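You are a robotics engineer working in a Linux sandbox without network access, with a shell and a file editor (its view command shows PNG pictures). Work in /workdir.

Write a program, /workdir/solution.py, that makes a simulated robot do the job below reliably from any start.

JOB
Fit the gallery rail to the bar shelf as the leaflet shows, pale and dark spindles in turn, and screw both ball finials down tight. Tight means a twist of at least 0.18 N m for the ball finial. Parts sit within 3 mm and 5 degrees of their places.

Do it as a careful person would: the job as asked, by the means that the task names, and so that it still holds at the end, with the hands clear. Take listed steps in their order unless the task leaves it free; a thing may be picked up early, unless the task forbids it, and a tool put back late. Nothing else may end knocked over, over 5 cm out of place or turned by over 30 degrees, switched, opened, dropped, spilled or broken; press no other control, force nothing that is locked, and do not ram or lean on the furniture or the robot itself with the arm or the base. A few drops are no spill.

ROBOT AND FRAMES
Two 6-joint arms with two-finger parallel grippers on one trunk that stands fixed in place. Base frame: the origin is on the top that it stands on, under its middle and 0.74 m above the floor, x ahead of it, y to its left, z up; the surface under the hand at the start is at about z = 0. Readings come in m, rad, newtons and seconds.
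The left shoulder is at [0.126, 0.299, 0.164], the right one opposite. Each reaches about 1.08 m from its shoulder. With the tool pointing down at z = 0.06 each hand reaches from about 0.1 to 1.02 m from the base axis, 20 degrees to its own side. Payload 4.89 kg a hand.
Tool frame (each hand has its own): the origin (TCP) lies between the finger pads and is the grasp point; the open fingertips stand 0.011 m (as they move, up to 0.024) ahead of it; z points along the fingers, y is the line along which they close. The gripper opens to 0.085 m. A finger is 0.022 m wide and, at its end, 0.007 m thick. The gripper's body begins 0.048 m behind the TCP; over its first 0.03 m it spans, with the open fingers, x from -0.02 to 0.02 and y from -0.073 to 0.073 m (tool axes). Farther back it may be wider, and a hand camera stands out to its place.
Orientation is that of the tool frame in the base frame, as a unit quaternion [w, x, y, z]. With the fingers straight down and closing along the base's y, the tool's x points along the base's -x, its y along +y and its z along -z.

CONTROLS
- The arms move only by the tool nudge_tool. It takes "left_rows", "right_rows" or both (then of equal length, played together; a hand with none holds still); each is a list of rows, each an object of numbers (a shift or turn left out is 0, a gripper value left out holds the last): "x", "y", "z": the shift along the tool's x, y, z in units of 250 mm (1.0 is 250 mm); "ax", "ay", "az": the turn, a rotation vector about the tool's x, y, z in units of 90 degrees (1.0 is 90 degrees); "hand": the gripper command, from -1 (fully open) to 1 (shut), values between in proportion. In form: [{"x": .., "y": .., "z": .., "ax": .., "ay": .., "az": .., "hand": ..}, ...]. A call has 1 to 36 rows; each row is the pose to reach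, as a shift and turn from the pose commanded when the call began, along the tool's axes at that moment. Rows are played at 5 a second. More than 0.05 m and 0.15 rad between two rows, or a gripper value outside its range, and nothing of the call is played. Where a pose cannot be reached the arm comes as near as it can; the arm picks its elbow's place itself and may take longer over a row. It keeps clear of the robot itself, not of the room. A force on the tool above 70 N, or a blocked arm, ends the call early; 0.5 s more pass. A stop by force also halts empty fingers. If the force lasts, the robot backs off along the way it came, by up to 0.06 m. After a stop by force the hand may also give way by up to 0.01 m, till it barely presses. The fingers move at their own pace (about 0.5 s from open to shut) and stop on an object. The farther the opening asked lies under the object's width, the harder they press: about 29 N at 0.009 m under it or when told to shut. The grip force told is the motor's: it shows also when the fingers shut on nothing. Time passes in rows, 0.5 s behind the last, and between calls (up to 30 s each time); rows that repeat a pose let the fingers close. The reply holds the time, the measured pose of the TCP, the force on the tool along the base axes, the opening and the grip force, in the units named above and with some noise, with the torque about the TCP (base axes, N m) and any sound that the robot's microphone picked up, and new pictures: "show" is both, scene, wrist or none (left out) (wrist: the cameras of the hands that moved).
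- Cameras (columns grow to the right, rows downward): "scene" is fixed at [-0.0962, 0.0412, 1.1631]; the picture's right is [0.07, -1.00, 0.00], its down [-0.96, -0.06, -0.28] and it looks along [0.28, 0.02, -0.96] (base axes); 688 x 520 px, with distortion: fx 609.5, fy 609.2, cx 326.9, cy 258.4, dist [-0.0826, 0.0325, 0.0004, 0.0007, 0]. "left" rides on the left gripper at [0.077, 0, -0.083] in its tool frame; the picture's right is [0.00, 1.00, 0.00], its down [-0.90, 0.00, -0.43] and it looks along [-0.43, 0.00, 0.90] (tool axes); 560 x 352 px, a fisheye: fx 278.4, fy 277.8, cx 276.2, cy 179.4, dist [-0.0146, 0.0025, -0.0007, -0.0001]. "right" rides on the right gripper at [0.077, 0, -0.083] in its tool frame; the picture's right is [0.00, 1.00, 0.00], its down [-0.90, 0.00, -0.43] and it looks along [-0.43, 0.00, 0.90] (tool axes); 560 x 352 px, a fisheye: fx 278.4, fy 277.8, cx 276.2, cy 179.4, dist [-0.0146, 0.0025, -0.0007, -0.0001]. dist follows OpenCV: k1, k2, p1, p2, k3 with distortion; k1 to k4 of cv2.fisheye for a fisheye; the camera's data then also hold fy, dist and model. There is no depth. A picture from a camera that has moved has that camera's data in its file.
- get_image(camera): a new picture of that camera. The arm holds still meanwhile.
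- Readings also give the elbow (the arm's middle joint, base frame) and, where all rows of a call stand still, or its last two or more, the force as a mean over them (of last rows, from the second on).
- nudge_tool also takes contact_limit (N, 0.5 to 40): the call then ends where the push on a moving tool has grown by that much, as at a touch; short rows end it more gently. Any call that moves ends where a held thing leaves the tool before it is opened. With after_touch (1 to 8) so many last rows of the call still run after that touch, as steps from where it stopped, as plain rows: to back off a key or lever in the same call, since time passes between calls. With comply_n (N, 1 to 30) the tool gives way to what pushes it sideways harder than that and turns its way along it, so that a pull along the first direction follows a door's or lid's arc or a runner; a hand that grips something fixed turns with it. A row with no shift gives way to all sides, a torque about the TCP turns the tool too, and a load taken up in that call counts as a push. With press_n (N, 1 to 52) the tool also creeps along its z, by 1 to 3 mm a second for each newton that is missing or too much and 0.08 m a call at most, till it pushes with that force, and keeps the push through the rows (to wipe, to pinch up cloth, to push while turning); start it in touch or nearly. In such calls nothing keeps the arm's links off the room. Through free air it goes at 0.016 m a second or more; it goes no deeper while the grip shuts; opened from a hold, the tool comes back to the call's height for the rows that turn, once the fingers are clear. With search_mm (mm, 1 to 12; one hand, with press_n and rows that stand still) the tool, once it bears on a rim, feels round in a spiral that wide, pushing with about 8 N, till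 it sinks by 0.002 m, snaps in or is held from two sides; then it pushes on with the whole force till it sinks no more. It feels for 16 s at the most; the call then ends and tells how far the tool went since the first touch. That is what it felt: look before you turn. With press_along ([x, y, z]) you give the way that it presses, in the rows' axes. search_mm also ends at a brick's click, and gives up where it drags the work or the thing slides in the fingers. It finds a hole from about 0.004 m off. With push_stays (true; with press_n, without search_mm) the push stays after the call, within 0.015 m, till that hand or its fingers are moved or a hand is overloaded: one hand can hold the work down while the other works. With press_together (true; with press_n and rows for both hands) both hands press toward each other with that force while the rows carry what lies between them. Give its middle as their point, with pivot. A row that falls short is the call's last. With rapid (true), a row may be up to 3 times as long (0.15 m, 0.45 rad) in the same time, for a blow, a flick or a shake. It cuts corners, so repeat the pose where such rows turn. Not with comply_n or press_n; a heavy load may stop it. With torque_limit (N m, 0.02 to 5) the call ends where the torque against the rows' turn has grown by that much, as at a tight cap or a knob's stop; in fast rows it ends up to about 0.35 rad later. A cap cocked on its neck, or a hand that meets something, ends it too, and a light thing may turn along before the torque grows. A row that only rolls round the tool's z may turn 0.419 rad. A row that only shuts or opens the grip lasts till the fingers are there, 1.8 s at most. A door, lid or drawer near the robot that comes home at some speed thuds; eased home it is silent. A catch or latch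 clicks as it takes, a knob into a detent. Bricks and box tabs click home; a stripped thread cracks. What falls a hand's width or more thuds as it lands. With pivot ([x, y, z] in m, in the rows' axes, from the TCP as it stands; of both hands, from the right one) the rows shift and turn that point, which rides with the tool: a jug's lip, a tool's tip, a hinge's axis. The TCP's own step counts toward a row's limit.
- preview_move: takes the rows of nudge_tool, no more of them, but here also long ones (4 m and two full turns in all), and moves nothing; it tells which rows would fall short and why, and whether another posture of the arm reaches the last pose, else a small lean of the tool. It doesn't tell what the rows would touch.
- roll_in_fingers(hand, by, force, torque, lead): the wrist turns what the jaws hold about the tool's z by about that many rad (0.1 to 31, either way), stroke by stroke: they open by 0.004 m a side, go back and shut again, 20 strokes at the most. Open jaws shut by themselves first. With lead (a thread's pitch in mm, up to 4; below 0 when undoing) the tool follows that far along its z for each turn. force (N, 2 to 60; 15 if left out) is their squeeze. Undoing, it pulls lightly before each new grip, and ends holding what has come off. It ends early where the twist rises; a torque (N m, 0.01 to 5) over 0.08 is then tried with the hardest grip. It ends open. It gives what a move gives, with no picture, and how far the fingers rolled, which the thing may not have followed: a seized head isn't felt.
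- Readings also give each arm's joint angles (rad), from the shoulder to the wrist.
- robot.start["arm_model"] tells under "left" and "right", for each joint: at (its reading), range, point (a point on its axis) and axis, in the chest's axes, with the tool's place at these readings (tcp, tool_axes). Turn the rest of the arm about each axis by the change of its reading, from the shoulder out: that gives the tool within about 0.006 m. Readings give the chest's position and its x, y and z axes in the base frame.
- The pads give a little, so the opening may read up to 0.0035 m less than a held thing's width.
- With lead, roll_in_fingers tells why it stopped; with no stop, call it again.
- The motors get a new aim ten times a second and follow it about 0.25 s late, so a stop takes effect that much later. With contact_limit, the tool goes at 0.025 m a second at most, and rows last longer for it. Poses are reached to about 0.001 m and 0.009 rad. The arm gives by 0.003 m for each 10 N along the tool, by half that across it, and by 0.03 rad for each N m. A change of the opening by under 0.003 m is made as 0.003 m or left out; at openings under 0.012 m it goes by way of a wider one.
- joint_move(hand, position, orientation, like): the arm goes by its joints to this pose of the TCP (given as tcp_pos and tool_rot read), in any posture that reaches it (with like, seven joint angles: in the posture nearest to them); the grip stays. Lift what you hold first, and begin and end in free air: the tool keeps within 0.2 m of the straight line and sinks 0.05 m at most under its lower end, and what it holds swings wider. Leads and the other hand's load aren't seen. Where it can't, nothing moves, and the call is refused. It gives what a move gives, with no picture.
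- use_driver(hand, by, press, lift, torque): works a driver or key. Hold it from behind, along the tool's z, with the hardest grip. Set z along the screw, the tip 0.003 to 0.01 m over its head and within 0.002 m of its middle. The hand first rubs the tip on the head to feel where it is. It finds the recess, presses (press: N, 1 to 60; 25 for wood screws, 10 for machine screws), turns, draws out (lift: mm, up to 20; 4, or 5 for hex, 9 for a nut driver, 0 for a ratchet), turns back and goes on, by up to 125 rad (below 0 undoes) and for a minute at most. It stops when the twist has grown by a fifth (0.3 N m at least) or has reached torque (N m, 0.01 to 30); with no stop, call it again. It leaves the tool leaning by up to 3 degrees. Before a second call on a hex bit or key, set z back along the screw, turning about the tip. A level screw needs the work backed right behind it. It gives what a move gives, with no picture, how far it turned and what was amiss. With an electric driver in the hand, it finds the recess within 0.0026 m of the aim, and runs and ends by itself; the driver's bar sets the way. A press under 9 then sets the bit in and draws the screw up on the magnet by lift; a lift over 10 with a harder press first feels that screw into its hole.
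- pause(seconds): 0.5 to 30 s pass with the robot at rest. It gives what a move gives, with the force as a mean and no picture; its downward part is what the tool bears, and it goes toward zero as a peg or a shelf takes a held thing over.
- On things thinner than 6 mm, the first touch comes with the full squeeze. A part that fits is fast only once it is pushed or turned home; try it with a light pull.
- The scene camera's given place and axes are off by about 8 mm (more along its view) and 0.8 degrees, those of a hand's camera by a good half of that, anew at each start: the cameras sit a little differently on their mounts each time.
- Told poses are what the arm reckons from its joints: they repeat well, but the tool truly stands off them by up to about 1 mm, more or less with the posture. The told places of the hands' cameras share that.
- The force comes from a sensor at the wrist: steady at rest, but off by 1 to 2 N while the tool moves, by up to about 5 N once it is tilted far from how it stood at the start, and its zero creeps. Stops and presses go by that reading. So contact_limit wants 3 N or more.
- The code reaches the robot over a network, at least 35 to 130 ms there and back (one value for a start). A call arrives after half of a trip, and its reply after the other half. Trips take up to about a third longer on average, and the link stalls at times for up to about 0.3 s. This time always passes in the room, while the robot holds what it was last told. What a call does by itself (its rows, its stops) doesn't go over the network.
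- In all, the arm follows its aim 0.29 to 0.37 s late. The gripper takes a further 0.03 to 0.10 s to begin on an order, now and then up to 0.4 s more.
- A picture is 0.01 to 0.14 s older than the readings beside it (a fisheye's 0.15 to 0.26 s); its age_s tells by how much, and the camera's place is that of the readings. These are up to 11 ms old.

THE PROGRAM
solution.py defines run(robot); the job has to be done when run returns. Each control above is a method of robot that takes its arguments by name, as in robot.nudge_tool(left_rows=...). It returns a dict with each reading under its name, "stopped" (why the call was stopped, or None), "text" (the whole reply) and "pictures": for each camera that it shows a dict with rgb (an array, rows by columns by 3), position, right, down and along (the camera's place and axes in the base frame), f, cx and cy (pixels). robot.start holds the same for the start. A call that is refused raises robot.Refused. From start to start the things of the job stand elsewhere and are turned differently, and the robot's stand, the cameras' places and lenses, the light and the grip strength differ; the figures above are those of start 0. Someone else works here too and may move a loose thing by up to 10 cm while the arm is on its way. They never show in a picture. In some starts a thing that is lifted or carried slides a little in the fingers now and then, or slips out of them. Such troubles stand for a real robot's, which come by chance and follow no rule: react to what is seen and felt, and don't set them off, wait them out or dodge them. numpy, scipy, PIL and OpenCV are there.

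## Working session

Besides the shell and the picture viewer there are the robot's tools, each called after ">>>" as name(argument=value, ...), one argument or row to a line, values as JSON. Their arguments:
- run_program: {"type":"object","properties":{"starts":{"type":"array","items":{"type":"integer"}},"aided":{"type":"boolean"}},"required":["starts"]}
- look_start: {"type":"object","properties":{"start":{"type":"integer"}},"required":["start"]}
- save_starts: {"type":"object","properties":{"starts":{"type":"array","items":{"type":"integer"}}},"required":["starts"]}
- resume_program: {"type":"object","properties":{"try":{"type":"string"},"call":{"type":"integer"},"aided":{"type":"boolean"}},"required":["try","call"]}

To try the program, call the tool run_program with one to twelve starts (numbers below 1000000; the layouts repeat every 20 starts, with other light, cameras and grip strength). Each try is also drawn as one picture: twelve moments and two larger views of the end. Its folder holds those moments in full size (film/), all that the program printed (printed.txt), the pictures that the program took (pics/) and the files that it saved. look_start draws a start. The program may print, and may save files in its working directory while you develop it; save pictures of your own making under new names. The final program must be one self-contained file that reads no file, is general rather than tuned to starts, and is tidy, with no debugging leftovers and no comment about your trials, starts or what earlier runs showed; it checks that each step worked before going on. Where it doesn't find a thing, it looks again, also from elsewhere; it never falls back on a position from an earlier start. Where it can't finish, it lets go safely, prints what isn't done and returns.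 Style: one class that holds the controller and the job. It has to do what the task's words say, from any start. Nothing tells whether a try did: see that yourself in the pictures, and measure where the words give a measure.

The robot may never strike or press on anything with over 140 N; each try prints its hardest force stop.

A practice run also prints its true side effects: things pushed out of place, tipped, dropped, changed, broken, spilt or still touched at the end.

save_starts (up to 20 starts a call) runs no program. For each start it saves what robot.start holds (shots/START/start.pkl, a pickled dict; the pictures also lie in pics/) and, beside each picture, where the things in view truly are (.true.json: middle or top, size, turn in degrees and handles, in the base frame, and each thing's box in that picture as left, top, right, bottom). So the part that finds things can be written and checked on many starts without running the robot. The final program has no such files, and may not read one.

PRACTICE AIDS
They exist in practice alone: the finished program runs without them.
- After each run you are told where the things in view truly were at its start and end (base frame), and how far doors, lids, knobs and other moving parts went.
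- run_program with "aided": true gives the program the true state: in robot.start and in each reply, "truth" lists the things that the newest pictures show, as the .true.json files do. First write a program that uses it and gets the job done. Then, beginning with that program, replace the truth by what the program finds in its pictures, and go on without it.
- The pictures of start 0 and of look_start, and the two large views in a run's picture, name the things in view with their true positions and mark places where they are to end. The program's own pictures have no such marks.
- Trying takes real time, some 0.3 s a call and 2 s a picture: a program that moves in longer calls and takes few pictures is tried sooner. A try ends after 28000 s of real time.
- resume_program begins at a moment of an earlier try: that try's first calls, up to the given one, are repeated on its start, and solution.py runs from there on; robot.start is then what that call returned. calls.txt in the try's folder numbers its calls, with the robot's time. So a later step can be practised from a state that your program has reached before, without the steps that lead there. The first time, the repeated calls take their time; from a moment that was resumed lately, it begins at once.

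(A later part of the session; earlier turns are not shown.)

```bash
cd /workdir && ls -la . src dev && cat src/00_head.py src/10_geom.py
```

```text
.:
total 84
drwxr-xr-x  9 agent agent  4096 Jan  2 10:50 .
drwxr-xr-x 22 root  root   4096 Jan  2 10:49 ..
drwxr-xr-x  2 agent agent  4096 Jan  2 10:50 dev
drwxr-xr-x  2 agent agent  4096 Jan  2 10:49 pics
drwxr-xr-x 55 agent agent  4096 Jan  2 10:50 runs
drwxr-xr-x 22 agent agent  4096 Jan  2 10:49 shots
-rw-r--r--  1 agent agent 42714 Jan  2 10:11 solution.py
drwxr-xr-x  2 agent agent  4096 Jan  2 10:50 src
drwxr-xr-x  3 agent agent  4096 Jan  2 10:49 start0
drwxr-xr-x  2 agent agent  4096 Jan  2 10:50 v

dev:
total 2372
drwxr-xr-x 2 agent agent    4096 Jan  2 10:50 .
drwxr-xr-x 9 agent agent    4096 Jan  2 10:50 ..
-rw-r--r-- 1 agent agent    3987 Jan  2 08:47 base0.py
-rw-r--r-- 1 agent agent     783 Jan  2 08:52 cam0.py
-rw-r--r-- 1 agent agent    1523 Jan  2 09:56 data.py
-rw-r--r-- 1 agent agent    1792 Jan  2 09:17 dbg.py
-rw-r--r-- 1 agent agent    1050 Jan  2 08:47 e1.py
-rw-r--r-- 1 agent agent     789 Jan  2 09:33 e10.py
-rw-r--r-- 1 agent agent    3739 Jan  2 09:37 e11.py
-rw-r--r-- 1 agent agent    5273 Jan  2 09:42 e12.py
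-rw-r--r-- 1 agent agent    2554 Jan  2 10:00 e13.py
-rw-r--r-- 1 agent agent    1503 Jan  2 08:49 e2.py
-rw-r--r-- 1 agent agent    1449 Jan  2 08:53 e3.py
-rw-r--r-- 1 agent agent     979 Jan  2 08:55 e4.py
-rw-r--r-- 1 agent agent     968 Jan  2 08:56 e5.py
-rw-r--r-- 1 agent agent     951 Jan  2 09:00 e6.py
-rw-r--r-- 1 agent agent    5263 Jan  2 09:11 e7.py
-rw-r--r-- 1 agent agent    2787 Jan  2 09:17 e8.py
-rw-r--r-- 1 agent agent    3106 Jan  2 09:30 e9.py
-rw-r--r-- 1 agent agent     711 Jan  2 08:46 kin_test.py
-rw-r--r-- 1 agent agent   39971 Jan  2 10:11 lib.py
-rw-r--r-- 1 agent agent      31 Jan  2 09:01 log.txt
-rwxr-xr-x 1 agent agent     212 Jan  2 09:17 mk.sh
-rw-r--r-- 1 agent agent    1362 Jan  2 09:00 mock.py
-rw-r--r-- 1 agent agent     551 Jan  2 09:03 sheet.py
-rw-r--r-- 1 agent agent 2264098 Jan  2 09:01 shots.pkl
-rw-r--r-- 1 agent agent     242 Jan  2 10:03 sum13.sh
-rw-r--r-- 1 agent agent     860 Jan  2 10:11 t.py
-rw-r--r-- 1 agent agent    4351 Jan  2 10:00 x_common.py

src:
total 60
drwxr-xr-x 2 agent agent  4096 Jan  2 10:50 .
drwxr-xr-x 9 agent agent  4096 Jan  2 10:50 ..
-rw-r--r-- 1 agent agent  2739 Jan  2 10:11 00_head.py
-rw-r--r-- 1 agent agent  4180 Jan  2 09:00 10_geom.py
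-rw-r--r-- 1 agent agent  4144 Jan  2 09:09 12_fit.py
-rw-r--r-- 1 agent agent  7464 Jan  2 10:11 14_parts.py
-rw-r--r-- 1 agent agent 16019 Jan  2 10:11 20_class.py
-rw-r--r-- 1 agent agent  3340 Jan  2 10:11 30_shelf.py
-rw-r--r-- 1 agent agent  2085 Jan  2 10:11 40_find.py
"""Fits the gallery rail to the bar shelf: spindles, end posts, hand rail, ball finials.

Everything is found with the two hand cameras, which are first calibrated on the shelf's row of holes.
Lengths are in metres, angles in radians, places in the base frame.
"""
from itertools import combinations, product
from types import SimpleNamespace as Item

import cv2
import numpy as np
from scipy.optimize import least_squares
from scipy.spatial import cKDTree
from scipy.spatial.transform import Rotation

X, Y, Z = np.eye(3)
DEG = np.pi / 180

# The robot.
SIDE = {'left': 1, 'right': -1}
OTHER = {'left': 'right', 'right': 'left'}
UPPER_ARM, FOREARM, WRIST_SHIFT, WRIST_LINK, TOOL_LENGTH = 0.425, 0.392, 0.134, 0.1, 0.242
JOINT_LOW = np.array([-0.9, -1.3, 0.3, -1.0, 0.4, -2.95])
JOINT_HIGH = np.array([2.2, 1.7, 2.8, 4.6, 2.74, 2.95])
JOINT_COST = np.array([2.0, 2.0, 1.5, 1.0, 1.0, 0.8])
PARKED = np.array([1.05, -0.1, 0.4, 0.3, 1.571, 0.0])
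FULL_OPENING = 0.085

# The kit.
SHELF_TOP, SHELF_LENGTH, SHELF_DEPTH, HOLE_INSET = 0.034, 0.39, 0.16, 0.025
PITCH, HOLE_RADIUS = 0.042, 0.004
STUD_AT, STUD_TOP, STUD_RADIUS = 0.168, 0.119, 0.003
RAIL_SIZE = np.array([0.38, 0.024, 0.014])
TENON = 0.01


# Turned parts: cylinders as (from, to, radius) up from the foot, balls as (height, radius).
SPINDLE = dict(length=0.083, width=0.0145, balls=[], cylinders=np.array([
    (0, 83, 3.7), (10, 16, 8.5), (10, 70, 5.6), (21, 47, 7), (25, 39, 8.7), (61, 70, 7)]) / 1000)
KINDS = {
    'pale': Item(name='pale spindle', material='pale', **SPINDLE),
    'dark': Item(name='dark spindle', material='dark', **SPINDLE),
    'post': Item(name='end post', material='wood', length=0.06, width=0.022, balls=[], cylinders=np.array([
        (0, 14, 11), (0, 60, 10), (46, 60, 11)]) / 1000),
    'finial': Item(name='ball finial', material='brass', length=0.034, width=0.026, balls=[(0.021, 0.013)],
                   cylinders=np.array([(0, 14, 9.5)]) / 1000),
}

# Colours as log(red / green), log(green / blue) and log(green), less those of the shelf's wood:
# material, mean, spread, and how closely the first two go together.
COLOURS = [
    ('table', (-0.035, -0.19, -0.5), (0.025, 0.035, 0.45), 0.5),
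    ('wood', (0.03, 0.0, -0.25), (0.035, 0.06, 0.5), 0.8),
    ('pale', (-0.15, -0.2, -0.45), (0.025, 0.035, 0.4), 0.7),
    ('dark', (0.02, -0.19, -1.45), (0.07, 0.07, 0.3), 0.7),
    ('grey', (-0.275, -0.37, -0.1), (0.025, 0.03, 0.45), 0.4),
    ('black', (-0.27, -0.39, -1.4), (0.05, 0.06, 0.4), 0.4),
    ('mat', (-0.475, -0.26, -0.5), (0.04, 0.04, 0.5), 0.0),
    ('cloth', (-0.085, 0.47, -0.1), (0.018, 0.13, 0.35), 0.4),
    ('brass', (0.02, 0.45, -0.5), (0.045, 0.13, 0.4), 0.5),
    ('brass', (-0.14, 0.2, 0.3), (0.06, 0.11, 0.25), 0.85),
]

# ---------------------------------------------------------------- geometry

def unit(v):
    v = np.asarray(v, float)
    return v / np.maximum(np.linalg.norm(v, axis=-1, keepdims=True), 1e-12)


def turn(rotvec):
    return Rotation.from_rotvec(rotvec).as_matrix()


def turn_of(matrix):
    return Rotation.from_matrix(matrix).as_rotvec()


def heading(angle):
    return np.array([np.cos(angle), np.sin(angle), 0.0])


def frame(z, x):
    """Axes (as columns) with this z, and x as near to the given one as it can be."""
    z = unit(z)
    x = unit(x - z * np.dot(x, z))
    return np.column_stack([x, np.cross(z, x), z])


def angle_between(a, b):
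    return np.arccos(np.clip(np.dot(unit(a), unit(b)), -1, 1))


def box(centre, axes, size):
    return Item(centre=np.asarray(centre, float), axes=axes, half=np.asarray(size) / 2, radius=0.0)


def rod(a, b, radius):
    """A rod with round ends, as a box of no width with a radius."""
    a, b = np.asarray(a, float), np.asarray(b, float)
    along = b - a + 1e-9 * Z
    return Item(centre=(a + b) / 2, axes=frame(along, np.array([0.6, 0.7, 0.1])),
                half=Z * np.linalg.norm(along) / 2, radius=radius)


def distance_to(solid, points):
    over = np.abs((points - solid.centre) @ solid.axes) - solid.half
    return np.linalg.norm(np.maximum(over, 0), axis=-1) + np.minimum(over.max(-1), 0) - solid.radius


def finger_reach(opening):
    """How far the fingertips stand ahead of the TCP."""
    return np.sqrt(0.057 ** 2 - (opening / 2 - 0.006) ** 2) - 0.0328


def hand_balls(opening):
    """The fingers, then the gripper's body and its camera, as rows of (x, y, z, radius) in the tool frame."""
    tip, half = finger_reach(opening), opening / 2
    fingers, body = [], [(0.085, 0, -0.095, 0.028), (0.05, 0, -0.115, 0.022)]
    for s in (1, -1):
        fingers += [(x, s * (half + 0.0035), tip - back, 0.0035)
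                    for x in (-0.0078, 0, 0.0078) for back in (0.003, 0.01, 0.018, 0.026)]
        fingers += [(x, s * (half + 0.009), tip - back, 0.008) for x in (-0.005, 0.005) for back in (0.028, 0.04)]
        knuckle, root = np.array([half + 0.011, tip - 0.048]), np.array([0.047 + 0.3 * half, -0.058])
        for t in (0, 0.5, 1):
            y, z = knuckle + t * (root - knuckle)
            body += [(x, s * y, z, 0.012) for x in (-0.007, 0.007)]
        body += [(0, s * 0.042, -0.075, 0.022), (0, s * 0.015, -0.068, 0.021)]
    body += [(0, 0, z, 0.04) for z in (-0.095, -0.12, -0.145)]
    return np.array(fingers), np.array(body)


# ---------------------------------------------------------------- pictures

def project(view, points):
    """Pixels (column, row) of points in a fisheye picture."""
    c = (np.asarray(points) - view.eye) @ view.axes
    r = np.hypot(c[..., 0], c[..., 1]) + 1e-12
    t = np.arctan2(r, c[..., 2])
    bent = t * (1 + np.polyval(np.append(view.dist[::-1], 0), np.minimum(t * t, 2)))
    return c[..., :2] * (bent / r)[..., None] * view.focus + view.middle


def rays(view, pixels):
    flat = (np.asarray(pixels, float) - view.middle) / view.focus
    bent = np.linalg.norm(flat, axis=-1, keepdims=True) + 1e-12
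    t = bent
    for _ in range(4):
        t = bent / (1 + np.polyval(np.append(view.dist[::-1], 0), t * t))
    return np.concatenate([flat * np.sin(t) / bent, np.cos(t)], -1) @ view.axes.T


def on_level(view, pixels, z):
    ray = rays(view, pixels)
    return view.eye + ray * ((z - view.eye[2]) / np.minimum(ray[..., 2:], -1e-3))


def sample(image, pixels, how=cv2.INTER_LINEAR):
    """An image's values at pixels of any shape; zero outside the image."""
    flat = pixels.reshape(-1, 2).astype(np.float32)
    grid = np.vstack([flat, np.zeros((-len(flat) % 256 or 256, 2), np.float32)]).reshape(-1, 256, 2)
    values = cv2.remap(image, grid, None, how).reshape((-1,) + image.shape[2:])
    return values[:len(flat)].reshape(pixels.shape[:-1] + image.shape[2:])


def level_grid(xs, ys, z, step):
    x, y = np.meshgrid(np.arange(*xs, step), np.arange(*ys, step), indexing='ij')
    return np.stack([x, y, np.full_like(x, z)], -1)


class Unfinished(Exception):
    """A step that cannot be carried out as things stand."""
```

```bash
cd /workdir && cat src/12_fit.py src/14_parts.py
```

```text
def patches(view, grid):
    """The picture laid out on a grid of points, and where it has anything to show."""
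    pixels = project(view, grid)
    return sample(view.rgb, pixels), sample(view.free, pixels) > 0.99


def ring(radius, count):
    angles = np.arange(count) * 2 * np.pi / count
    return radius * np.column_stack([np.cos(angles), np.sin(angles), np.zeros(count)])


def dark_spots(view, grid, radius):
    """Where a level grid of 1 mm shows holes: spots much darker than all of a ring round them."""
    rgb, seen = patches(view, grid)
    red = cv2.GaussianBlur(rgb[..., 0], (0, 0), 1.2) + 4
    size = round(radius * 1000)
    rim = cv2.circle(np.zeros((2 * size + 1,) * 2, np.uint8), (size, size), size, 1)
    depth = cv2.GaussianBlur(np.maximum(1 - red / cv2.erode(red * seen + 1, rim), 0), (0, 0), 1)
    return grid[(depth > 0.25) & (depth == cv2.dilate(depth, np.ones((11, 11))))]


def rows_of_holes(spots, count):
    """(middle, direction) of each straight row of so many spots, one pitch apart."""
    rows, tree = [], cKDTree(spots)
    for a, b in combinations(spots, 2):
        if abs(np.linalg.norm(b - a) / (PITCH * (count - 1)) - 1) < 0.05:
            misses, nearest = tree.query(np.linspace(a, b, count))
            if misses.max() < 0.003:
                rows.append((spots[nearest].mean(0), unit(b - a)))
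    return rows


def edge_marks(view, points, outward, reach, strength):
    """Looks across an outline for its edge: the pixels found, the directions looked in, and how clear each edge is."""
    pixels = project(view, points)
    across = unit(project(view, points + 1e-4 * outward) - pixels)
    steps = np.arange(-reach - 1.5, reach + 1.6, 0.5)
    lines = pixels[:, None] + across[:, None] * steps[:, None]
    colours = sample(view.rgb, lines)
    score = strength(colours[:, :-4], colours[:, 4:])
    steps = steps[2:-2]
    best = np.argmax(score[:, 1:-1] * (1 - 0.3 * (steps[1:-1] / reach) ** 2), 1) + 1
    before, peak, after = (score[np.arange(len(score)), best + k] for k in (-1, 0, 1))
    shift = steps[best] + np.clip(0.25 * (before - after) / np.minimum(before - 2 * peak + after, -1e-6), -0.5, 0.5)
    seen = sample(view.free, lines).min(1) > 0.99
    return pixels + across * shift[:, None], across, np.clip(peak, 0, 1) * seen


def fit_outline(views, outline, spread, reaches, strength, start=None):
    """Fits parameters, each zero within its spread, so that outline(parameters, view) lies on the pictures' edges.

    The outline gives the view to use, points, their outward directions and weights. Returns the parameters and the
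    share of the outline that lies on a clear edge.
    """
    found = np.zeros(len(spread)) if start is None else start / spread
    for reach in reaches:
        marks = []
        for view in views:
            view, points, outward, weights = outline(found * spread, view)
            pixels, across, clear = edge_marks(view, points, outward, reach, strength)
            marks.append((pixels, across, clear * weights, weights * (sample(view.free, pixels) > 0.99)))

        def misses(scaled):
            outlines = (outline(scaled * spread, view) for view in views)
            return np.concatenate([((project(view, points) - pixels) * across).sum(1)
                                   for (view, points, *_), (pixels, across, *_) in zip(outlines, marks)])

        clear = np.concatenate([mark[2] for mark in marks])
        for _ in range(3):
            miss = misses(found)
            slopes = np.column_stack([misses(found + 1e-3 * step) - miss for step in np.eye(len(found))]) / 1e-3
            weights = clear / (1 + (miss / max(reach / 3, 0.6)) ** 2)
            found = found - np.linalg.solve(slopes.T @ (slopes * weights[:, None]) + np.eye(len(found)),
                                            slopes.T @ (miss * weights) + found)
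    on_edge = np.minimum(2 * clear, 1) * (np.abs(misses(found)) < 1)
    return found * spread, on_edge.sum() / max(sum(mark[3].sum() for mark in marks), 1)


def darker_inside(inner, outer):
    return 2 * (outer[..., 0] - inner[..., 0]) / (outer[..., 0].max(1, keepdims=True) + 10)


def materials(rgb, wood):
    """For each material, how likely each pixel is to show it."""
    smooth = cv2.GaussianBlur(rgb, (0, 0), 0.6) + 6
    red, green, blue = np.moveaxis(np.log(smooth / (wood + 6).astype(np.float32)), -1, 0)
    grain = (1.2 / smooth[..., 1]) ** 2
    odds = {'other': np.full_like(green, 1.0)}
    for name, mean, spread, together in COLOURS:
        a, b, c = red - green - mean[0], green - blue - mean[1], green - mean[2]
        aa, bb, ab = spread[0] ** 2 + grain, spread[1] ** 2 + grain, together * spread[0] * spread[1]
        size = aa * bb - ab ** 2
        far = (a * a * bb - 2 * a * b * ab + b * b * aa) / size + (c / spread[2]) ** 2
        odds[name] = odds.get(name, 0) + (1 + far / 8) ** -5.5 / (np.sqrt(size) * spread[2])
    total = sum(odds.values())
    return {name: value / total for name, value in odds.items()}


def inside_turned(kind, eye, sight, middles, axes):
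    """How far each line of sight passes inside the outline of a turned part, for rows of its middles and axes."""
    to, axes, sight = (np.float32(v) for v in (middles - axes * kind.length / 2 - eye, axes, sight))
    cosine, reach = axes @ sight.T, to @ sight.T
    sine = np.sqrt(np.maximum(1 - cosine ** 2, 1e-5))
    along = (reach * cosine - (to * axes).sum(1)[:, None]) / sine
    across = np.sqrt(np.maximum((to ** 2).sum(1)[:, None] - reach ** 2 - along ** 2, 0))
    inside = np.full_like(across, -1)
    for low, high, radius in kind.cylinders.tolist():
        cap = np.abs(cosine) * np.sqrt(np.maximum(radius ** 2 - across ** 2, 0))
        past = np.maximum(low * sine - along, along - high * sine)
        inside = np.maximum(inside, np.minimum(radius - across, cap - past))
    for height, radius in kind.balls:
        inside = np.maximum(inside, radius - np.hypot(across, along - height * sine))
    return inside


def inside_box(solid, eye, sight):
    """How far each line of sight passes inside the outline of a box."""
    start, sight = (eye - solid.centre) @ solid.axes, sight @ solid.axes
    moment = np.abs(np.cross(start, sight))
    size = np.abs(sight) * solid.half[[1, 2, 0]]
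    other = np.abs(sight) * solid.half[[2, 0, 1]]
    span = other[:, [1, 2, 0]] * 0 + np.abs(sight[:, [2, 0, 1]]) * solid.half[[1, 2, 0]] + np.abs(sight[:, [1, 2, 0]]) * solid.half[[2, 0, 1]]
    return ((span - moment) / np.sqrt(np.maximum(1 - sight ** 2, 1e-6))).min(1) + solid.radius


def inside(thing, eye, sight):
    if hasattr(thing, 'kind'):
        return inside_turned(thing.kind, eye, sight, thing.middle[None], thing.axis[None])[0]
    return inside_box(thing, eye, sight)


def lowest(kind, axes):
    """How far a turned part reaches below its middle, for rows of axes."""
    up, level = axes[:, 2:], np.hypot(axes[:, :1], axes[:, 1:2])
    drops = [radius * level - (height - kind.length / 2) * up for *ends, radius in kind.cylinders for height in ends]
    return np.max(drops + [radius - (height - kind.length / 2) * up for height, radius in kind.balls], 0)[:, 0]


def evidence(view, material, centre, radius, step, known):
    """Lines of sight round a point, this far apart, with how much each shows the material and how far it counts.

    Known things that are of the material themselves say nothing.
    """
    to = centre - view.eye
    offsets = level_grid((-radius, radius), (-radius, radius), 0, step).reshape(-1, 3)
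    sight = unit(to + offsets[np.linalg.norm(offsets, axis=1) < radius] @ frame(to, view.axes[:, 0]).T)
    pixels = project(view, view.eye + sight)
    seen = sample(view.free, pixels) > 0.99
    sight, share = sight[seen], sample(view.shares[material], pixels[seen])
    counts = np.ones(len(sight), np.float32)
    for thing in known:
        counts[(inside(thing, view.eye, sight) > -0.0012) & ((share > 0.3) | (thing.material != material))] = 0
    return Item(eye=view.eye, sight=sight, share=share, counts=counts, area=step ** 2)


def soft(depth, blur):
    return 0.5 + 0.5 * np.tanh(depth / blur)


def settle_turned(kind, samples, middle, axis, blurs, stiff=0.5):
    """Moves a turned part from a first guess till its outline covers what the pictures show of its material."""
    for blur in blurs:
        across = frame(axis, np.array([0.6, 0.7, 0.1]))[:, :2].T
        shifts = np.vstack([np.zeros(3), np.eye(3), np.zeros((2, 3))]) * 1e-4
        swings = np.vstack([np.zeros((4, 3)), across]) * 1e-4 / kind.length * 2
        normal, pull = np.eye(5) * stiff, np.zeros(5)
        for seen in samples:
            cover = soft(inside_turned(kind, seen.eye, seen.sight, middle + shifts, unit(axis + swings)), blur)
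            slopes = (cover[1:] - cover[0]) * (10 * seen.counts * np.sqrt(seen.area) * 1000)
            normal += slopes @ slopes.T
            pull += slopes @ (seen.share - cover[0]) * np.sqrt(seen.area) * 1000
        step = np.clip(np.linalg.solve(normal, pull), -3, 3) / 1000
        middle, axis = middle + step[:3], unit(axis + step[3:] @ across / kind.length * 2)
    return middle, axis


def gain(kind, samples, middles, axes, blur):
    """How well each of these poses explains the pictures: the area (m2) of the material covered, less the rest covered."""
    return sum(soft(inside_turned(kind, seen.eye, seen.sight, middles, axes), blur)
               @ ((2 * seen.share - 1) * seen.counts) * seen.area for seen in samples) / len(samples)


def fit_turned(kind, views, near, known, seeds=None):
    """The turned part of this kind that best explains the pictures round a point."""
    def gather(centre, radius, step):
        return [evidence(view, kind.material, centre, radius, step, known) for view in views]

    coarse = gather(near, kind.length * 0.75 + 0.012, kind.length / 28)
    if seeds is None:
        axes = np.array([Z, -Z] + [heading(yaw) * np.sin(tilt) + Z * np.cos(tilt) for tilt, count in
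                                   ((30, 6), (60, 9), (90, 16), (120, 9), (150, 6))
                                   for tilt in [tilt * DEG] for yaw in np.arange(count) * 2 * np.pi / count])
        slides = np.array([-0.25, 0, 0.25]) * kind.length
        middles = (near + slides[:, None, None] * axes).reshape(-1, 3)
        axes = np.tile(axes, (3, 1))
        middles[:, 2] = np.maximum(middles[:, 2], lowest(kind, axes))
    else:
        middles, axes = seeds
    tried = []
    for i in np.argsort(-gain(kind, coarse, middles, axes, 0.002)):
        if all(axes[i] @ axis < 0.85 for _, axis in tried) and len(tried) < 5:
            tried.append((middles[i], axes[i]))
    middles, axes = map(np.array, zip(*(settle_turned(kind, coarse, *pose, [0.003] * 4 + [0.0015] * 4) for pose in tried)))
    middles, axes = np.vstack([middles, middles]), np.vstack([axes, -axes])
    best = np.argmax(gain(kind, coarse, middles, axes, 0.001))
    fine = gather(middles[best], kind.length / 2 + 0.009, 0.0008)
    middle, axis = settle_turned(kind, fine, middles[best], axes[best], [0.001] * 3 + [0.0006] * 4)
    covers = [(inside_turned(kind, seen.eye, seen.sight, middle[None], axis[None])[0], seen) for seen in fine]
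    filled = sum(seen.share[depth > 0.001] @ seen.counts[depth > 0.001] for depth, seen in covers)
    room = sum(seen.counts[depth > 0.001].sum() for depth, seen in covers)
    spilt = sum((seen.share * seen.counts)[(depth < -0.0015) & (depth > -0.005)].sum() for depth, seen in covers)
    return Item(kind=kind, material=kind.material, middle=middle, axis=axis, match=(filled - spilt) / (room + 100), room=room)
```

```bash
cd /workdir && cat src/20_class.py src/30_shelf.py src/40_find.py
```

```text
class GalleryRailFitter:

    def __init__(self, robot):
        self.robot = robot
        self.state = dict(robot.start)
        self.random = np.random.default_rng(0)
        self.aim = {hand: self.pose(hand) for hand in SIDE}
        self.opening = dict.fromkeys(SIDE, FULL_OPENING)
        self.load = dict.fromkeys(SIDE)
        self.shoulder, self.told_mount = {}, {}
        for hand in SIDE:
            self.shoulder[hand] = np.add(self.state['chest position'], self.state['arm_model'][hand]['point'][0])
            eye, axes = self.told_camera(self.state['pictures'][hand])
            place, tool = self.pose(hand)
            self.told_mount[hand] = (tool.T @ (eye - place), tool.T @ axes)
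        self.mount = dict(self.told_mount)
        self.wood, self.things = {}, {}
        self.shelf = None
        self.set_up_room()

    # ------------------------------------------------------------ readings

    def call(self, control, **arguments):
        reply = getattr(self.robot, control)(**arguments)
        self.state.update(reply)
        return reply

    def pose(self, hand):
        w, x, y, z = self.state[hand + '_tool_rot']
        return np.array(self.state[hand + '_tcp_pos']), Rotation.from_quat([x, y, z, w]).as_matrix()

    def joints(self, hand):
        return np.delete(self.state[hand + '_joint angles'], 2)

    def force(self, hand):
        return np.array(self.state[hand + '_contact_force'])

    def width(self, hand):
        return self.state[hand + '_gripper_width']

    # ------------------------------------------------------------ the arms' shape

    def chain(self, hand, joints):
        """Joint places, link directions and the tool's pose, for one posture or for rows of them."""
        s, q = SIDE[hand], np.asarray(joints)[..., None]
        ahead = np.cos(q[..., 0, :]) * X - s * np.sin(q[..., 0, :]) * Y
        inward = -s * np.cross(Z, ahead)
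        upper, fore, drop = (np.sin(t) * ahead + np.cos(t) * Z for t in
                             (q[..., 1, :], q[..., 1, :] + q[..., 2, :], q[..., 1, :] + q[..., 2, :] - q[..., 3, :]))
        link = -s * np.cross(inward, drop)
        elbow = self.shoulder[hand] + UPPER_ARM * upper
        wrist = elbow + FOREARM * fore
        centre = wrist + WRIST_SHIFT * inward + WRIST_LINK * link
        z = inward * np.cos(q[..., 4, :]) - drop * np.sin(q[..., 4, :])
        x = s * np.cross(z, link) * np.sin(q[..., 5, :]) - link * np.cos(q[..., 5, :])
        return Item(inward=inward, link=link, elbow=elbow, wrist=wrist, centre=centre,
                    place=centre + TOOL_LENGTH * z, axes=np.stack([x, np.cross(z, x), z], -1))

    def posture(self, hand, place, axes):
        """The elbow-up joint angles for a tool pose, or None."""
        s, z = SIDE[hand], axes[:, 2]
        d = place - TOOL_LENGTH * z - self.shoulder[hand]
        if np.hypot(*d[:2]) < WRIST_SHIFT + 0.03:
            return None
        bearing = np.arctan2(d[1], d[0]) + s * np.arcsin(WRIST_SHIFT / np.hypot(*d[:2]))
        ahead = heading(bearing)
        pitch = np.arctan2(-z @ ahead, -z[2])
        link = np.cos(pitch) * ahead - np.sin(pitch) * Z
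        out, up = (d - WRIST_LINK * link) @ ahead, (d - WRIST_LINK * link)[2]
        cosine = (out ** 2 + up ** 2 - UPPER_ARM ** 2 - FOREARM ** 2) / (2 * UPPER_ARM * FOREARM)
        if abs(cosine) > 1:
            return None
        elbow = np.arccos(cosine)
        lift = np.arctan2(out, up) - np.arctan2(FOREARM * np.sin(elbow), UPPER_ARM + FOREARM * cosine)
        q = np.array([-s * bearing, lift, elbow, lift + elbow - pitch,
                      np.arccos(-s * (ahead[0] * z[1] - ahead[1] * z[0])),
                      s * np.arctan2(link @ axes[:, 1] * -1, -link @ axes[:, 0])])
        return q if np.all((q > JOINT_LOW) & (q < JOINT_HIGH)) else None

    def arm_rods(self, hand, c):
        """The links as (start, end, radius): shoulder, upper arm, elbow, forearm and the wrist's three."""
        top, i, z = self.shoulder[hand], c.inward, c.axes[..., 2]
        return [(top + 0.038 * i, top + 0.158 * i, 0.06), (top + 0.138 * i, c.elbow + 0.138 * i, 0.052),
                (c.elbow + 0.02 * i, c.elbow + 0.15 * i, 0.058), (c.elbow + 0.007 * i, c.wrist + 0.007 * i, 0.04),
                (c.wrist - 0.013 * i, c.wrist + 0.127 * i, 0.042),
                (c.centre - 0.12 * c.link, c.centre, 0.042), (c.centre - 0.02 * z, c.centre + 0.07 * z, 0.042)]

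    def arm_solids(self, hand):
        c = self.chain(hand, self.joints(hand))
        body = hand_balls(self.opening[hand])[1]
        return ([rod(*link) for link in self.arm_rods(hand, c)]
                + [rod(c.centre, c.place - 0.04 * c.axes[:, 2], 0.075),
                   rod(c.centre, c.place + c.axes @ body[0, :3], 0.035)])

    # ------------------------------------------------------------ planning

    def set_up_room(self):
        """The bench, the bounds that the arms keep to, the robot's fixed parts, and room for what is not yet seen."""
        self.bounds = [box([0.3, 0, -0.5], np.eye(3), [3, 3, 1]), box([1.17, 0, 0], np.eye(3), [1, 3, 3]),
                       box([0, 1.11, 0], np.eye(3), [3, 1, 3]), box([0, -1.07, 0], np.eye(3), [3, 1, 3])]
        self.bases = {hand: rod(top * [1, 1, 0], top, 0.068) for hand, top in self.shoulder.items()}
        self.mast = [box([0, 0, 0.05], np.eye(3), [0.14, 0.11, 0.1]), rod([0, 0, 0.1], [-0.15, 0, 0.8], 0.03),
                     rod([-0.15, -0.05, 0.85], [-0.15, 0.05, 0.85], 0.09)]
        self.things['leaflet'] = [box([0.59, -0.3, 0.135], np.eye(3), [0.42, 0.56, 0.27])]
        self.things['unseen'] = [box([0.3, 0, 0.06], np.eye(3), [0.36, 0.3, 0.12])]

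    def clearance(self, hand, postures, opening=None, load=None, ignore=(), slack=0.0):
        """For each posture, the room left beyond the safety margins; slack widens the hand's and the load's."""
        c = self.chain(hand, np.atleast_2d(postures))
        fingers, body = hand_balls(self.opening[hand] if opening is None else opening)
        local = np.vstack([fingers + [0, 0, 0, slack], body + [0, 0, 0, 0.003 + slack]]
                          + ([] if load is None else [load + [0, 0, 0, slack]]))
        points, radii = [c.place[:, None] + local[:, :3] @ c.axes.transpose(0, 2, 1)], [local[:, 3]]
        links = self.arm_rods(hand, c)
        for (a, b, radius), count in zip(links, (5, 9, 4, 11, 5, 4, 3)):
            points.append(a[:, None] + (b - a)[:, None] * np.linspace(0, 1, count)[:, None])
            radii.append(np.full(count, radius + 0.005))
        tool, tool_radii = points[0][:, len(fingers):], radii[0][len(fingers):]
        points, radii = np.concatenate(points, 1), np.concatenate(radii)
        room = np.full(len(points), np.inf)
        solids = self.bounds + [s for name, group in self.things.items() if name not in ignore for s in group]
        for solid in solids:
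            room = np.minimum(room, (distance_to(solid, points) - radii).min(1))
        for solid in self.mast + [self.bases[OTHER[hand]]] + self.arm_solids(OTHER[hand]):
            room = np.minimum(room, (distance_to(solid, points) - radii).min(1) - 0.012)
        room = np.minimum(room, (distance_to(self.bases[hand], tool) - tool_radii).min(1) - 0.015)
        for a, b, radius in links[:5]:
            along = (b - a)[:, None]
            t = np.clip(((tool - a[:, None]) * along).sum(-1) / (along ** 2).sum(-1), 0, 1)
            gap = np.linalg.norm(tool - a[:, None] - t[..., None] * along, axis=-1) - tool_radii - radius
            room = np.minimum(room, gap.min(1) - 0.017)
        return room

    def route(self, hand, start, goal):
        """A clear way between two postures, as a dense list of postures: straight if it can be, else by a detour."""
        load = None if self.load[hand] is None else self.load[hand].balls

        def leg(a, b):
            return np.linspace(a, b, int(np.abs((b - a) * JOINT_COST).max() / 0.04) + 2)

        ends = self.clearance(hand, [start, goal], load=load, slack=0.008)

        def clear(stops):
            way = np.vstack([leg(a, b) for a, b in zip(stops, stops[1:])])
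            # The margin may be short at the two ends, as long as it grows on the way.
            steps = np.arange(len(way))
            need = np.minimum(0, np.minimum(ends[0] + 0.0005 * (steps - 3), ends[1] + 0.0005 * (steps[::-1] - 3)))
            for stride in (6, 1):
                if np.any(self.clearance(hand, way[::stride], load=load, slack=0.008) < need[::stride]):
                    return None
            return way

        def raised(q, height):
            c = self.chain(hand, q)
            for back in (0, 0.5, 1):
                lifted = self.posture(hand, c.place + height * (Z + back * SIDE[hand] * Y), c.axes)
                if lifted is not None:
                    return lifted
            return q

        plans = [[start, goal]]
        plans += [[start, raised((start + goal) / 2, height), goal] for height in (0.05, 0.12)]
        plans += [[start, raised(start, height), raised(goal, height), goal] for height in (0.05, 0.1, 0.2)]
        for spread in (0.2, 0.35, 0.6):
            detours = [(start + goal) / 2 + self.random.normal(0, spread, 6) for _ in range(60)]
            detours = [q for q in detours if np.all((q > JOINT_LOW) & (q < JOINT_HIGH))]
            plans += [[start, raised(start, 0.06), q, raised(goal, 0.06), goal] for q in detours]
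        for stops in plans:
            way = clear(stops)
            if way is not None:
                return way
        return None

    def effort(self, hand, posture):
        return np.abs((posture - self.joints(hand)) * JOINT_COST).max()

    # ------------------------------------------------------------ moving

    def play(self, hand, poses, opening=None, **options):
        """Plays tool poses as rows. Returns why the robot stopped, or None."""
        if opening is not None:
            self.opening[hand] = opening
        for first in range(0, len(poses), 36):
            place, axes = self.aim[hand]
            rows = []
            for to_place, to_axes in poses[first:first + 36]:
                values = (*(axes.T @ (to_place - place) / 0.25), *(turn_of(axes.T @ to_axes) / (np.pi / 2)))
                rows.append(dict(zip(('x', 'y', 'z', 'ax', 'ay', 'az'), map(float, values))))
                if opening is not None:
                    rows[-1]['hand'] = float(1 - 2 * opening / FULL_OPENING)
            stopped = self.call('nudge_tool', **{hand + '_rows': rows}, **options)['stopped']
            self.aim[hand] = (to_place, to_axes)
            if stopped or 'press_n' in options or self.is_off(hand, to_place, to_axes):
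                self.aim[hand] = self.pose(hand)
            if stopped:
                return stopped
        return None

    def is_off(self, hand, place, axes, shift=0.003, angle=0.02):
        at, tool = self.pose(hand)
        return np.linalg.norm(at - place) > shift or np.linalg.norm(turn_of(tool.T @ axes)) > angle

    def straight(self, hand, place, axes=None, step=0.03, start=None):
        """Poses on a straight line from the present aim."""
        from_place, from_axes = start or self.aim[hand]
        spin = np.zeros(3) if axes is None else turn_of(from_axes.T @ axes)
        count = int(max(np.linalg.norm(place - from_place) / step, np.linalg.norm(spin) / 0.12)) + 1
        return [(from_place + (place - from_place) * t, from_axes @ turn(spin * t))
                for t in np.linspace(0, 1, count + 1)[1:]]

    def slide(self, hand, place, axes=None, step=0.03, **options):
        return self.play(hand, self.straight(hand, place, axes, step), **options)

    def travel(self, hand, posture, settle=0, opening=None):
        """Goes to a posture by a clear way."""
        way = self.route(hand, self.joints(hand), posture)
        if way is None:
            raise Unfinished(f'no clear way for the {hand} arm')
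        c = self.chain(hand, way)
        poses, last = [], 0
        for i in range(1, len(way)):
            far = (np.linalg.norm(c.place[i] - c.place[last]) > 0.042 or np.abs(way[i] - way[last]).max() > 0.2
                   or np.linalg.norm(turn_of(c.axes[last].T @ c.axes[i])) > 0.135)
            if far:
                last = i - 1
                poses.append((c.place[last], c.axes[last]))
        poses += [(c.place[-1], c.axes[-1])] * (1 + settle)
        stopped = self.play(hand, poses, opening)
        if stopped or self.is_off(hand, *poses[-1], 0.006, 0.04):
            raise Unfinished(f'the {hand} arm did not arrive ({stopped})')

    def grip(self, hand, opening):
        self.play(hand, [self.aim[hand]], opening)

    def park(self, hand):
        if np.abs(self.joints(hand) - PARKED).max() > 0.1:
            self.travel(hand, PARKED)

    def raise_arms(self):
        """Lifts both hands from wherever they start and draws each to its own side."""
        for hand in sorted(SIDE, key=lambda h: SIDE[h] * self.pose(h)[0][1], reverse=True):
            place, axes = self.pose(hand)
            above = np.array([place[0], min(place[1], 0.5), 0.4])
            self.play(hand, self.straight(hand, above)
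                      + self.straight(hand, np.array([0.4, 0.27 * SIDE[hand], 0.45]), None, 0.04, (above, axes)))

    # ------------------------------------------------------------ cameras

    @staticmethod
    def told_camera(picture):
        axes = np.column_stack([picture[name] for name in ('right', 'down', 'along')])
        return np.array(picture['position']), Rotation.from_matrix(axes).as_matrix()

    def shoot(self, hand):
        return self.view_of(hand, self.call('get_image', camera=hand)['pictures'][hand], self.width(hand))

    def view_of(self, hand, picture, opening):
        """A picture with its camera's data, the tool's pose and the pixels that the fingers leave free."""
        eye, axes = self.told_camera(picture)
        tool = axes @ self.told_mount[hand][1].T
        view = Item(hand=hand, place=eye - tool @ self.told_mount[hand][0], tool=tool,
                    rgb=picture['rgb'].astype(np.float32), dist=np.array(picture['dist']),
                    focus=np.array([picture['f'], picture['fy']]), middle=np.array([picture['cx'], picture['cy']]))
        self.mount_view(view)
        free = np.zeros(view.rgb.shape[:2], np.uint8)
        cv2.circle(free, view.middle.astype(int), int(1.02 * view.focus[0]), 1, -1)
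        fingers, body = hand_balls(opening)
        for ball in np.vstack([fingers, body[2:-3]]):
            centre = view.place + tool @ ball[:3]
            size = view.focus[0] * (ball[3] + 0.003) / np.linalg.norm(centre - view.eye)
            cv2.circle(free, project(view, centre).astype(int), int(size) + 1, 0, -1)
        view.free = free.astype(np.float32)
        return view

    def mount_view(self, view, mount=None):
        offset, axes = mount or self.mount[view.hand]
        view.eye, view.axes = view.place + view.tool @ offset, view.tool @ axes
        return view

    def look(self, hand, target, eyes, downs=None):
        """Pictures the target from the first of these places that the camera can get to, turned as is handiest."""
        offset, mount = self.mount[hand]
        load = None if self.load[hand] is None else self.load[hand].balls
        for eye in eyes:
            postures = []
            for down in downs or [heading(a) for a in np.arange(0, 360, 30) * DEG]:
                sight = frame(target - eye, np.cross(down, target - eye))
                axes = sight @ turn(-0.17 * X) @ mount.T
                postures.append(self.posture(hand, eye - axes @ offset, axes))
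            postures = sorted((q for q in postures if q is not None), key=lambda q: self.effort(hand, q))
            for q in postures:
                if (self.clearance(hand, q, load=load, slack=0.01)[0] > 0
                        and self.route(hand, self.joints(hand), q) is not None):
                    self.travel(hand, q, settle=2)
                    return self.shoot(hand)
        return None


    # ------------------------------------------------------------ the shelf

    @staticmethod
    def on_shelf(shelf, along, across=0.0, up=0.0):
        """A point given from the middle hole: along the row, across it toward the shelf's body, and up."""
        return shelf.place + np.stack(np.broadcast_arrays(along, across, up), -1) @ shelf.axes.T

    def spot_shelf(self, view):
        """The shelf is the row of seven holes that has a broad field of the same wood on one side."""
        best = None
        spots = dark_spots(view, level_grid((0.0, 0.5), (-0.32, 0.42), SHELF_TOP, 0.001), 0.008)
        for (middle, along), side in product(rows_of_holes(spots, 7), (1, -1)):
            shelf = Item(place=middle, axes=frame(Z, side * along))
            near = patches(view, self.on_shelf(shelf, (np.arange(6) - 2.5) * PITCH))[0]
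            field, seen = patches(view, self.on_shelf(shelf, *np.mgrid[-0.17:0.171:0.02, 0.02:0.121:0.02]))
            shelf.wood = np.median(near, 0)
            alike = np.mean(np.abs(np.log((field[seen] + 10) / (shelf.wood + 10))).max(-1) < 0.25)
            if alike > (best[0] if best else 0.7):
                best = (alike, shelf)

    def calibrate(self, hand, views, shelf):
        """Fits the camera's mount and the shelf's pose together to the holes in these views."""
        rim = np.tile(ring(1, 16), (7, 1))
        holes = np.repeat((np.arange(7) - 3) * PITCH, 16)[:, None] * X
        offset, axes = self.told_mount[hand]

        def mount(p):
            return offset + p[:3], axes @ turn(p[3:6])

        def outline(p, view):
            turned = turn(p[9] * Z) @ shelf.axes
            points = shelf.place + p[6:9] + (holes + (HOLE_RADIUS + p[10]) * rim) @ turned.T
            return self.mount_view(view, mount(p)), points, rim @ turned.T, 1.0

        spread = np.array([0.004] * 3 + [0.01] * 3 + [0.01, 0.01, 0.001, 0.03, 0.0005])
        # The holes are first paired by their middles, which works from farther off than their rims do.
        pairs = []
        for view in views:
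            grid = self.on_shelf(shelf, *np.mgrid[-0.15:0.15:0.001, -0.025:0.025:0.001])
            spots = dark_spots(self.mount_view(view, self.told_mount[hand]), grid, 0.008)
            number = np.round((spots - shelf.place) @ shelf.axes[:, 0] / PITCH).astype(int)
            pairs.append((np.clip(number + 3, 0, 6), project(view, spots)))

        def misses(scaled):
            outlines = (outline(scaled * spread, view) for view in views)
            return np.concatenate([(project(view, points.reshape(7, -1, 3).mean(1))[numbers] - pixels).ravel()
                                   for (view, points, *_), (numbers, pixels) in zip(outlines, pairs)] + [scaled])

        rough = least_squares(misses, np.zeros(len(spread)), loss='soft_l1').x * spread
        p, share = fit_outline(views, outline, spread, (2, 1.5, 1.5), darker_inside, rough)
        self.mount[hand] = mount(p)
        shelf.place, shelf.axes = shelf.place + p[6:9], turn(p[9] * Z) @ shelf.axes
        between = self.on_shelf(shelf, *np.mgrid[-0.15:0.151:0.01, 0.015:0.061:0.015])
        colours = [rgb[seen] for rgb, seen in (patches(self.mount_view(view), between) for view in views)]
        self.wood[hand] = np.median(np.vstack(colours), 0)
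        return share, p

    # ------------------------------------------------------------ finding the parts

    def read(self, view):
        view.shares = materials(view.rgb, self.wood[view.hand])
        return view

    def candidates(self, kind, views, centre, radius, known):
        """Points, best first, that all the views show in the kind's material."""
        grid = np.stack([level_grid((-radius, radius), (-radius, radius), z, 0.004)
                         for z in (0.011, 0.022, 0.035, 0.048, 0.06)]) + centre * [1, 1, 0]
        total, count, least = np.zeros((3,) + grid.shape[:-1])
        least += 1
        for view in views:
            pixels = project(view, grid)
            seen = sample(view.free, pixels) > 0.99
            share = sample(cv2.GaussianBlur(view.shares[kind.material], (0, 0), 0.8 / np.linalg.norm(centre - view.eye)), pixels)
            for thing in known:
                covered = inside(thing, view.eye, unit(grid.reshape(-1, 3) - view.eye)).reshape(share.shape) > -0.002
                seen &= ~covered
            total, count = total + share * seen, count + seen
        score = total / (count + 0.3) * (count >= 2)
        level, score = score.argmax(0), cv2.GaussianBlur(score.max(0), (0, 0), 1)
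        peaks = np.argwhere((score > 0.4) & (score == cv2.dilate(score, np.ones((7, 7)))))
        return [grid[level[i, j], i, j] for i, j in sorted(peaks, key=lambda at: -score[tuple(at)])]

    def detect(self, kind, views, centre, radius, known, count):
        """Up to so many parts of a kind within a square round a point."""
        found = []
        for near in self.candidates(kind, views, centre, radius, known)[:count + 6]:
            if len(found) < count and not any(np.linalg.norm(np.cross(near - part.middle, part.axis)) < 0.015
                       and abs((near - part.middle) @ part.axis) < kind.length / 2 for part in found):
                part = fit_turned(kind, views, near, known + found)
                self.tried.append(part)
                if part.match > 0.5:
                    found.append(part)
        return found
```

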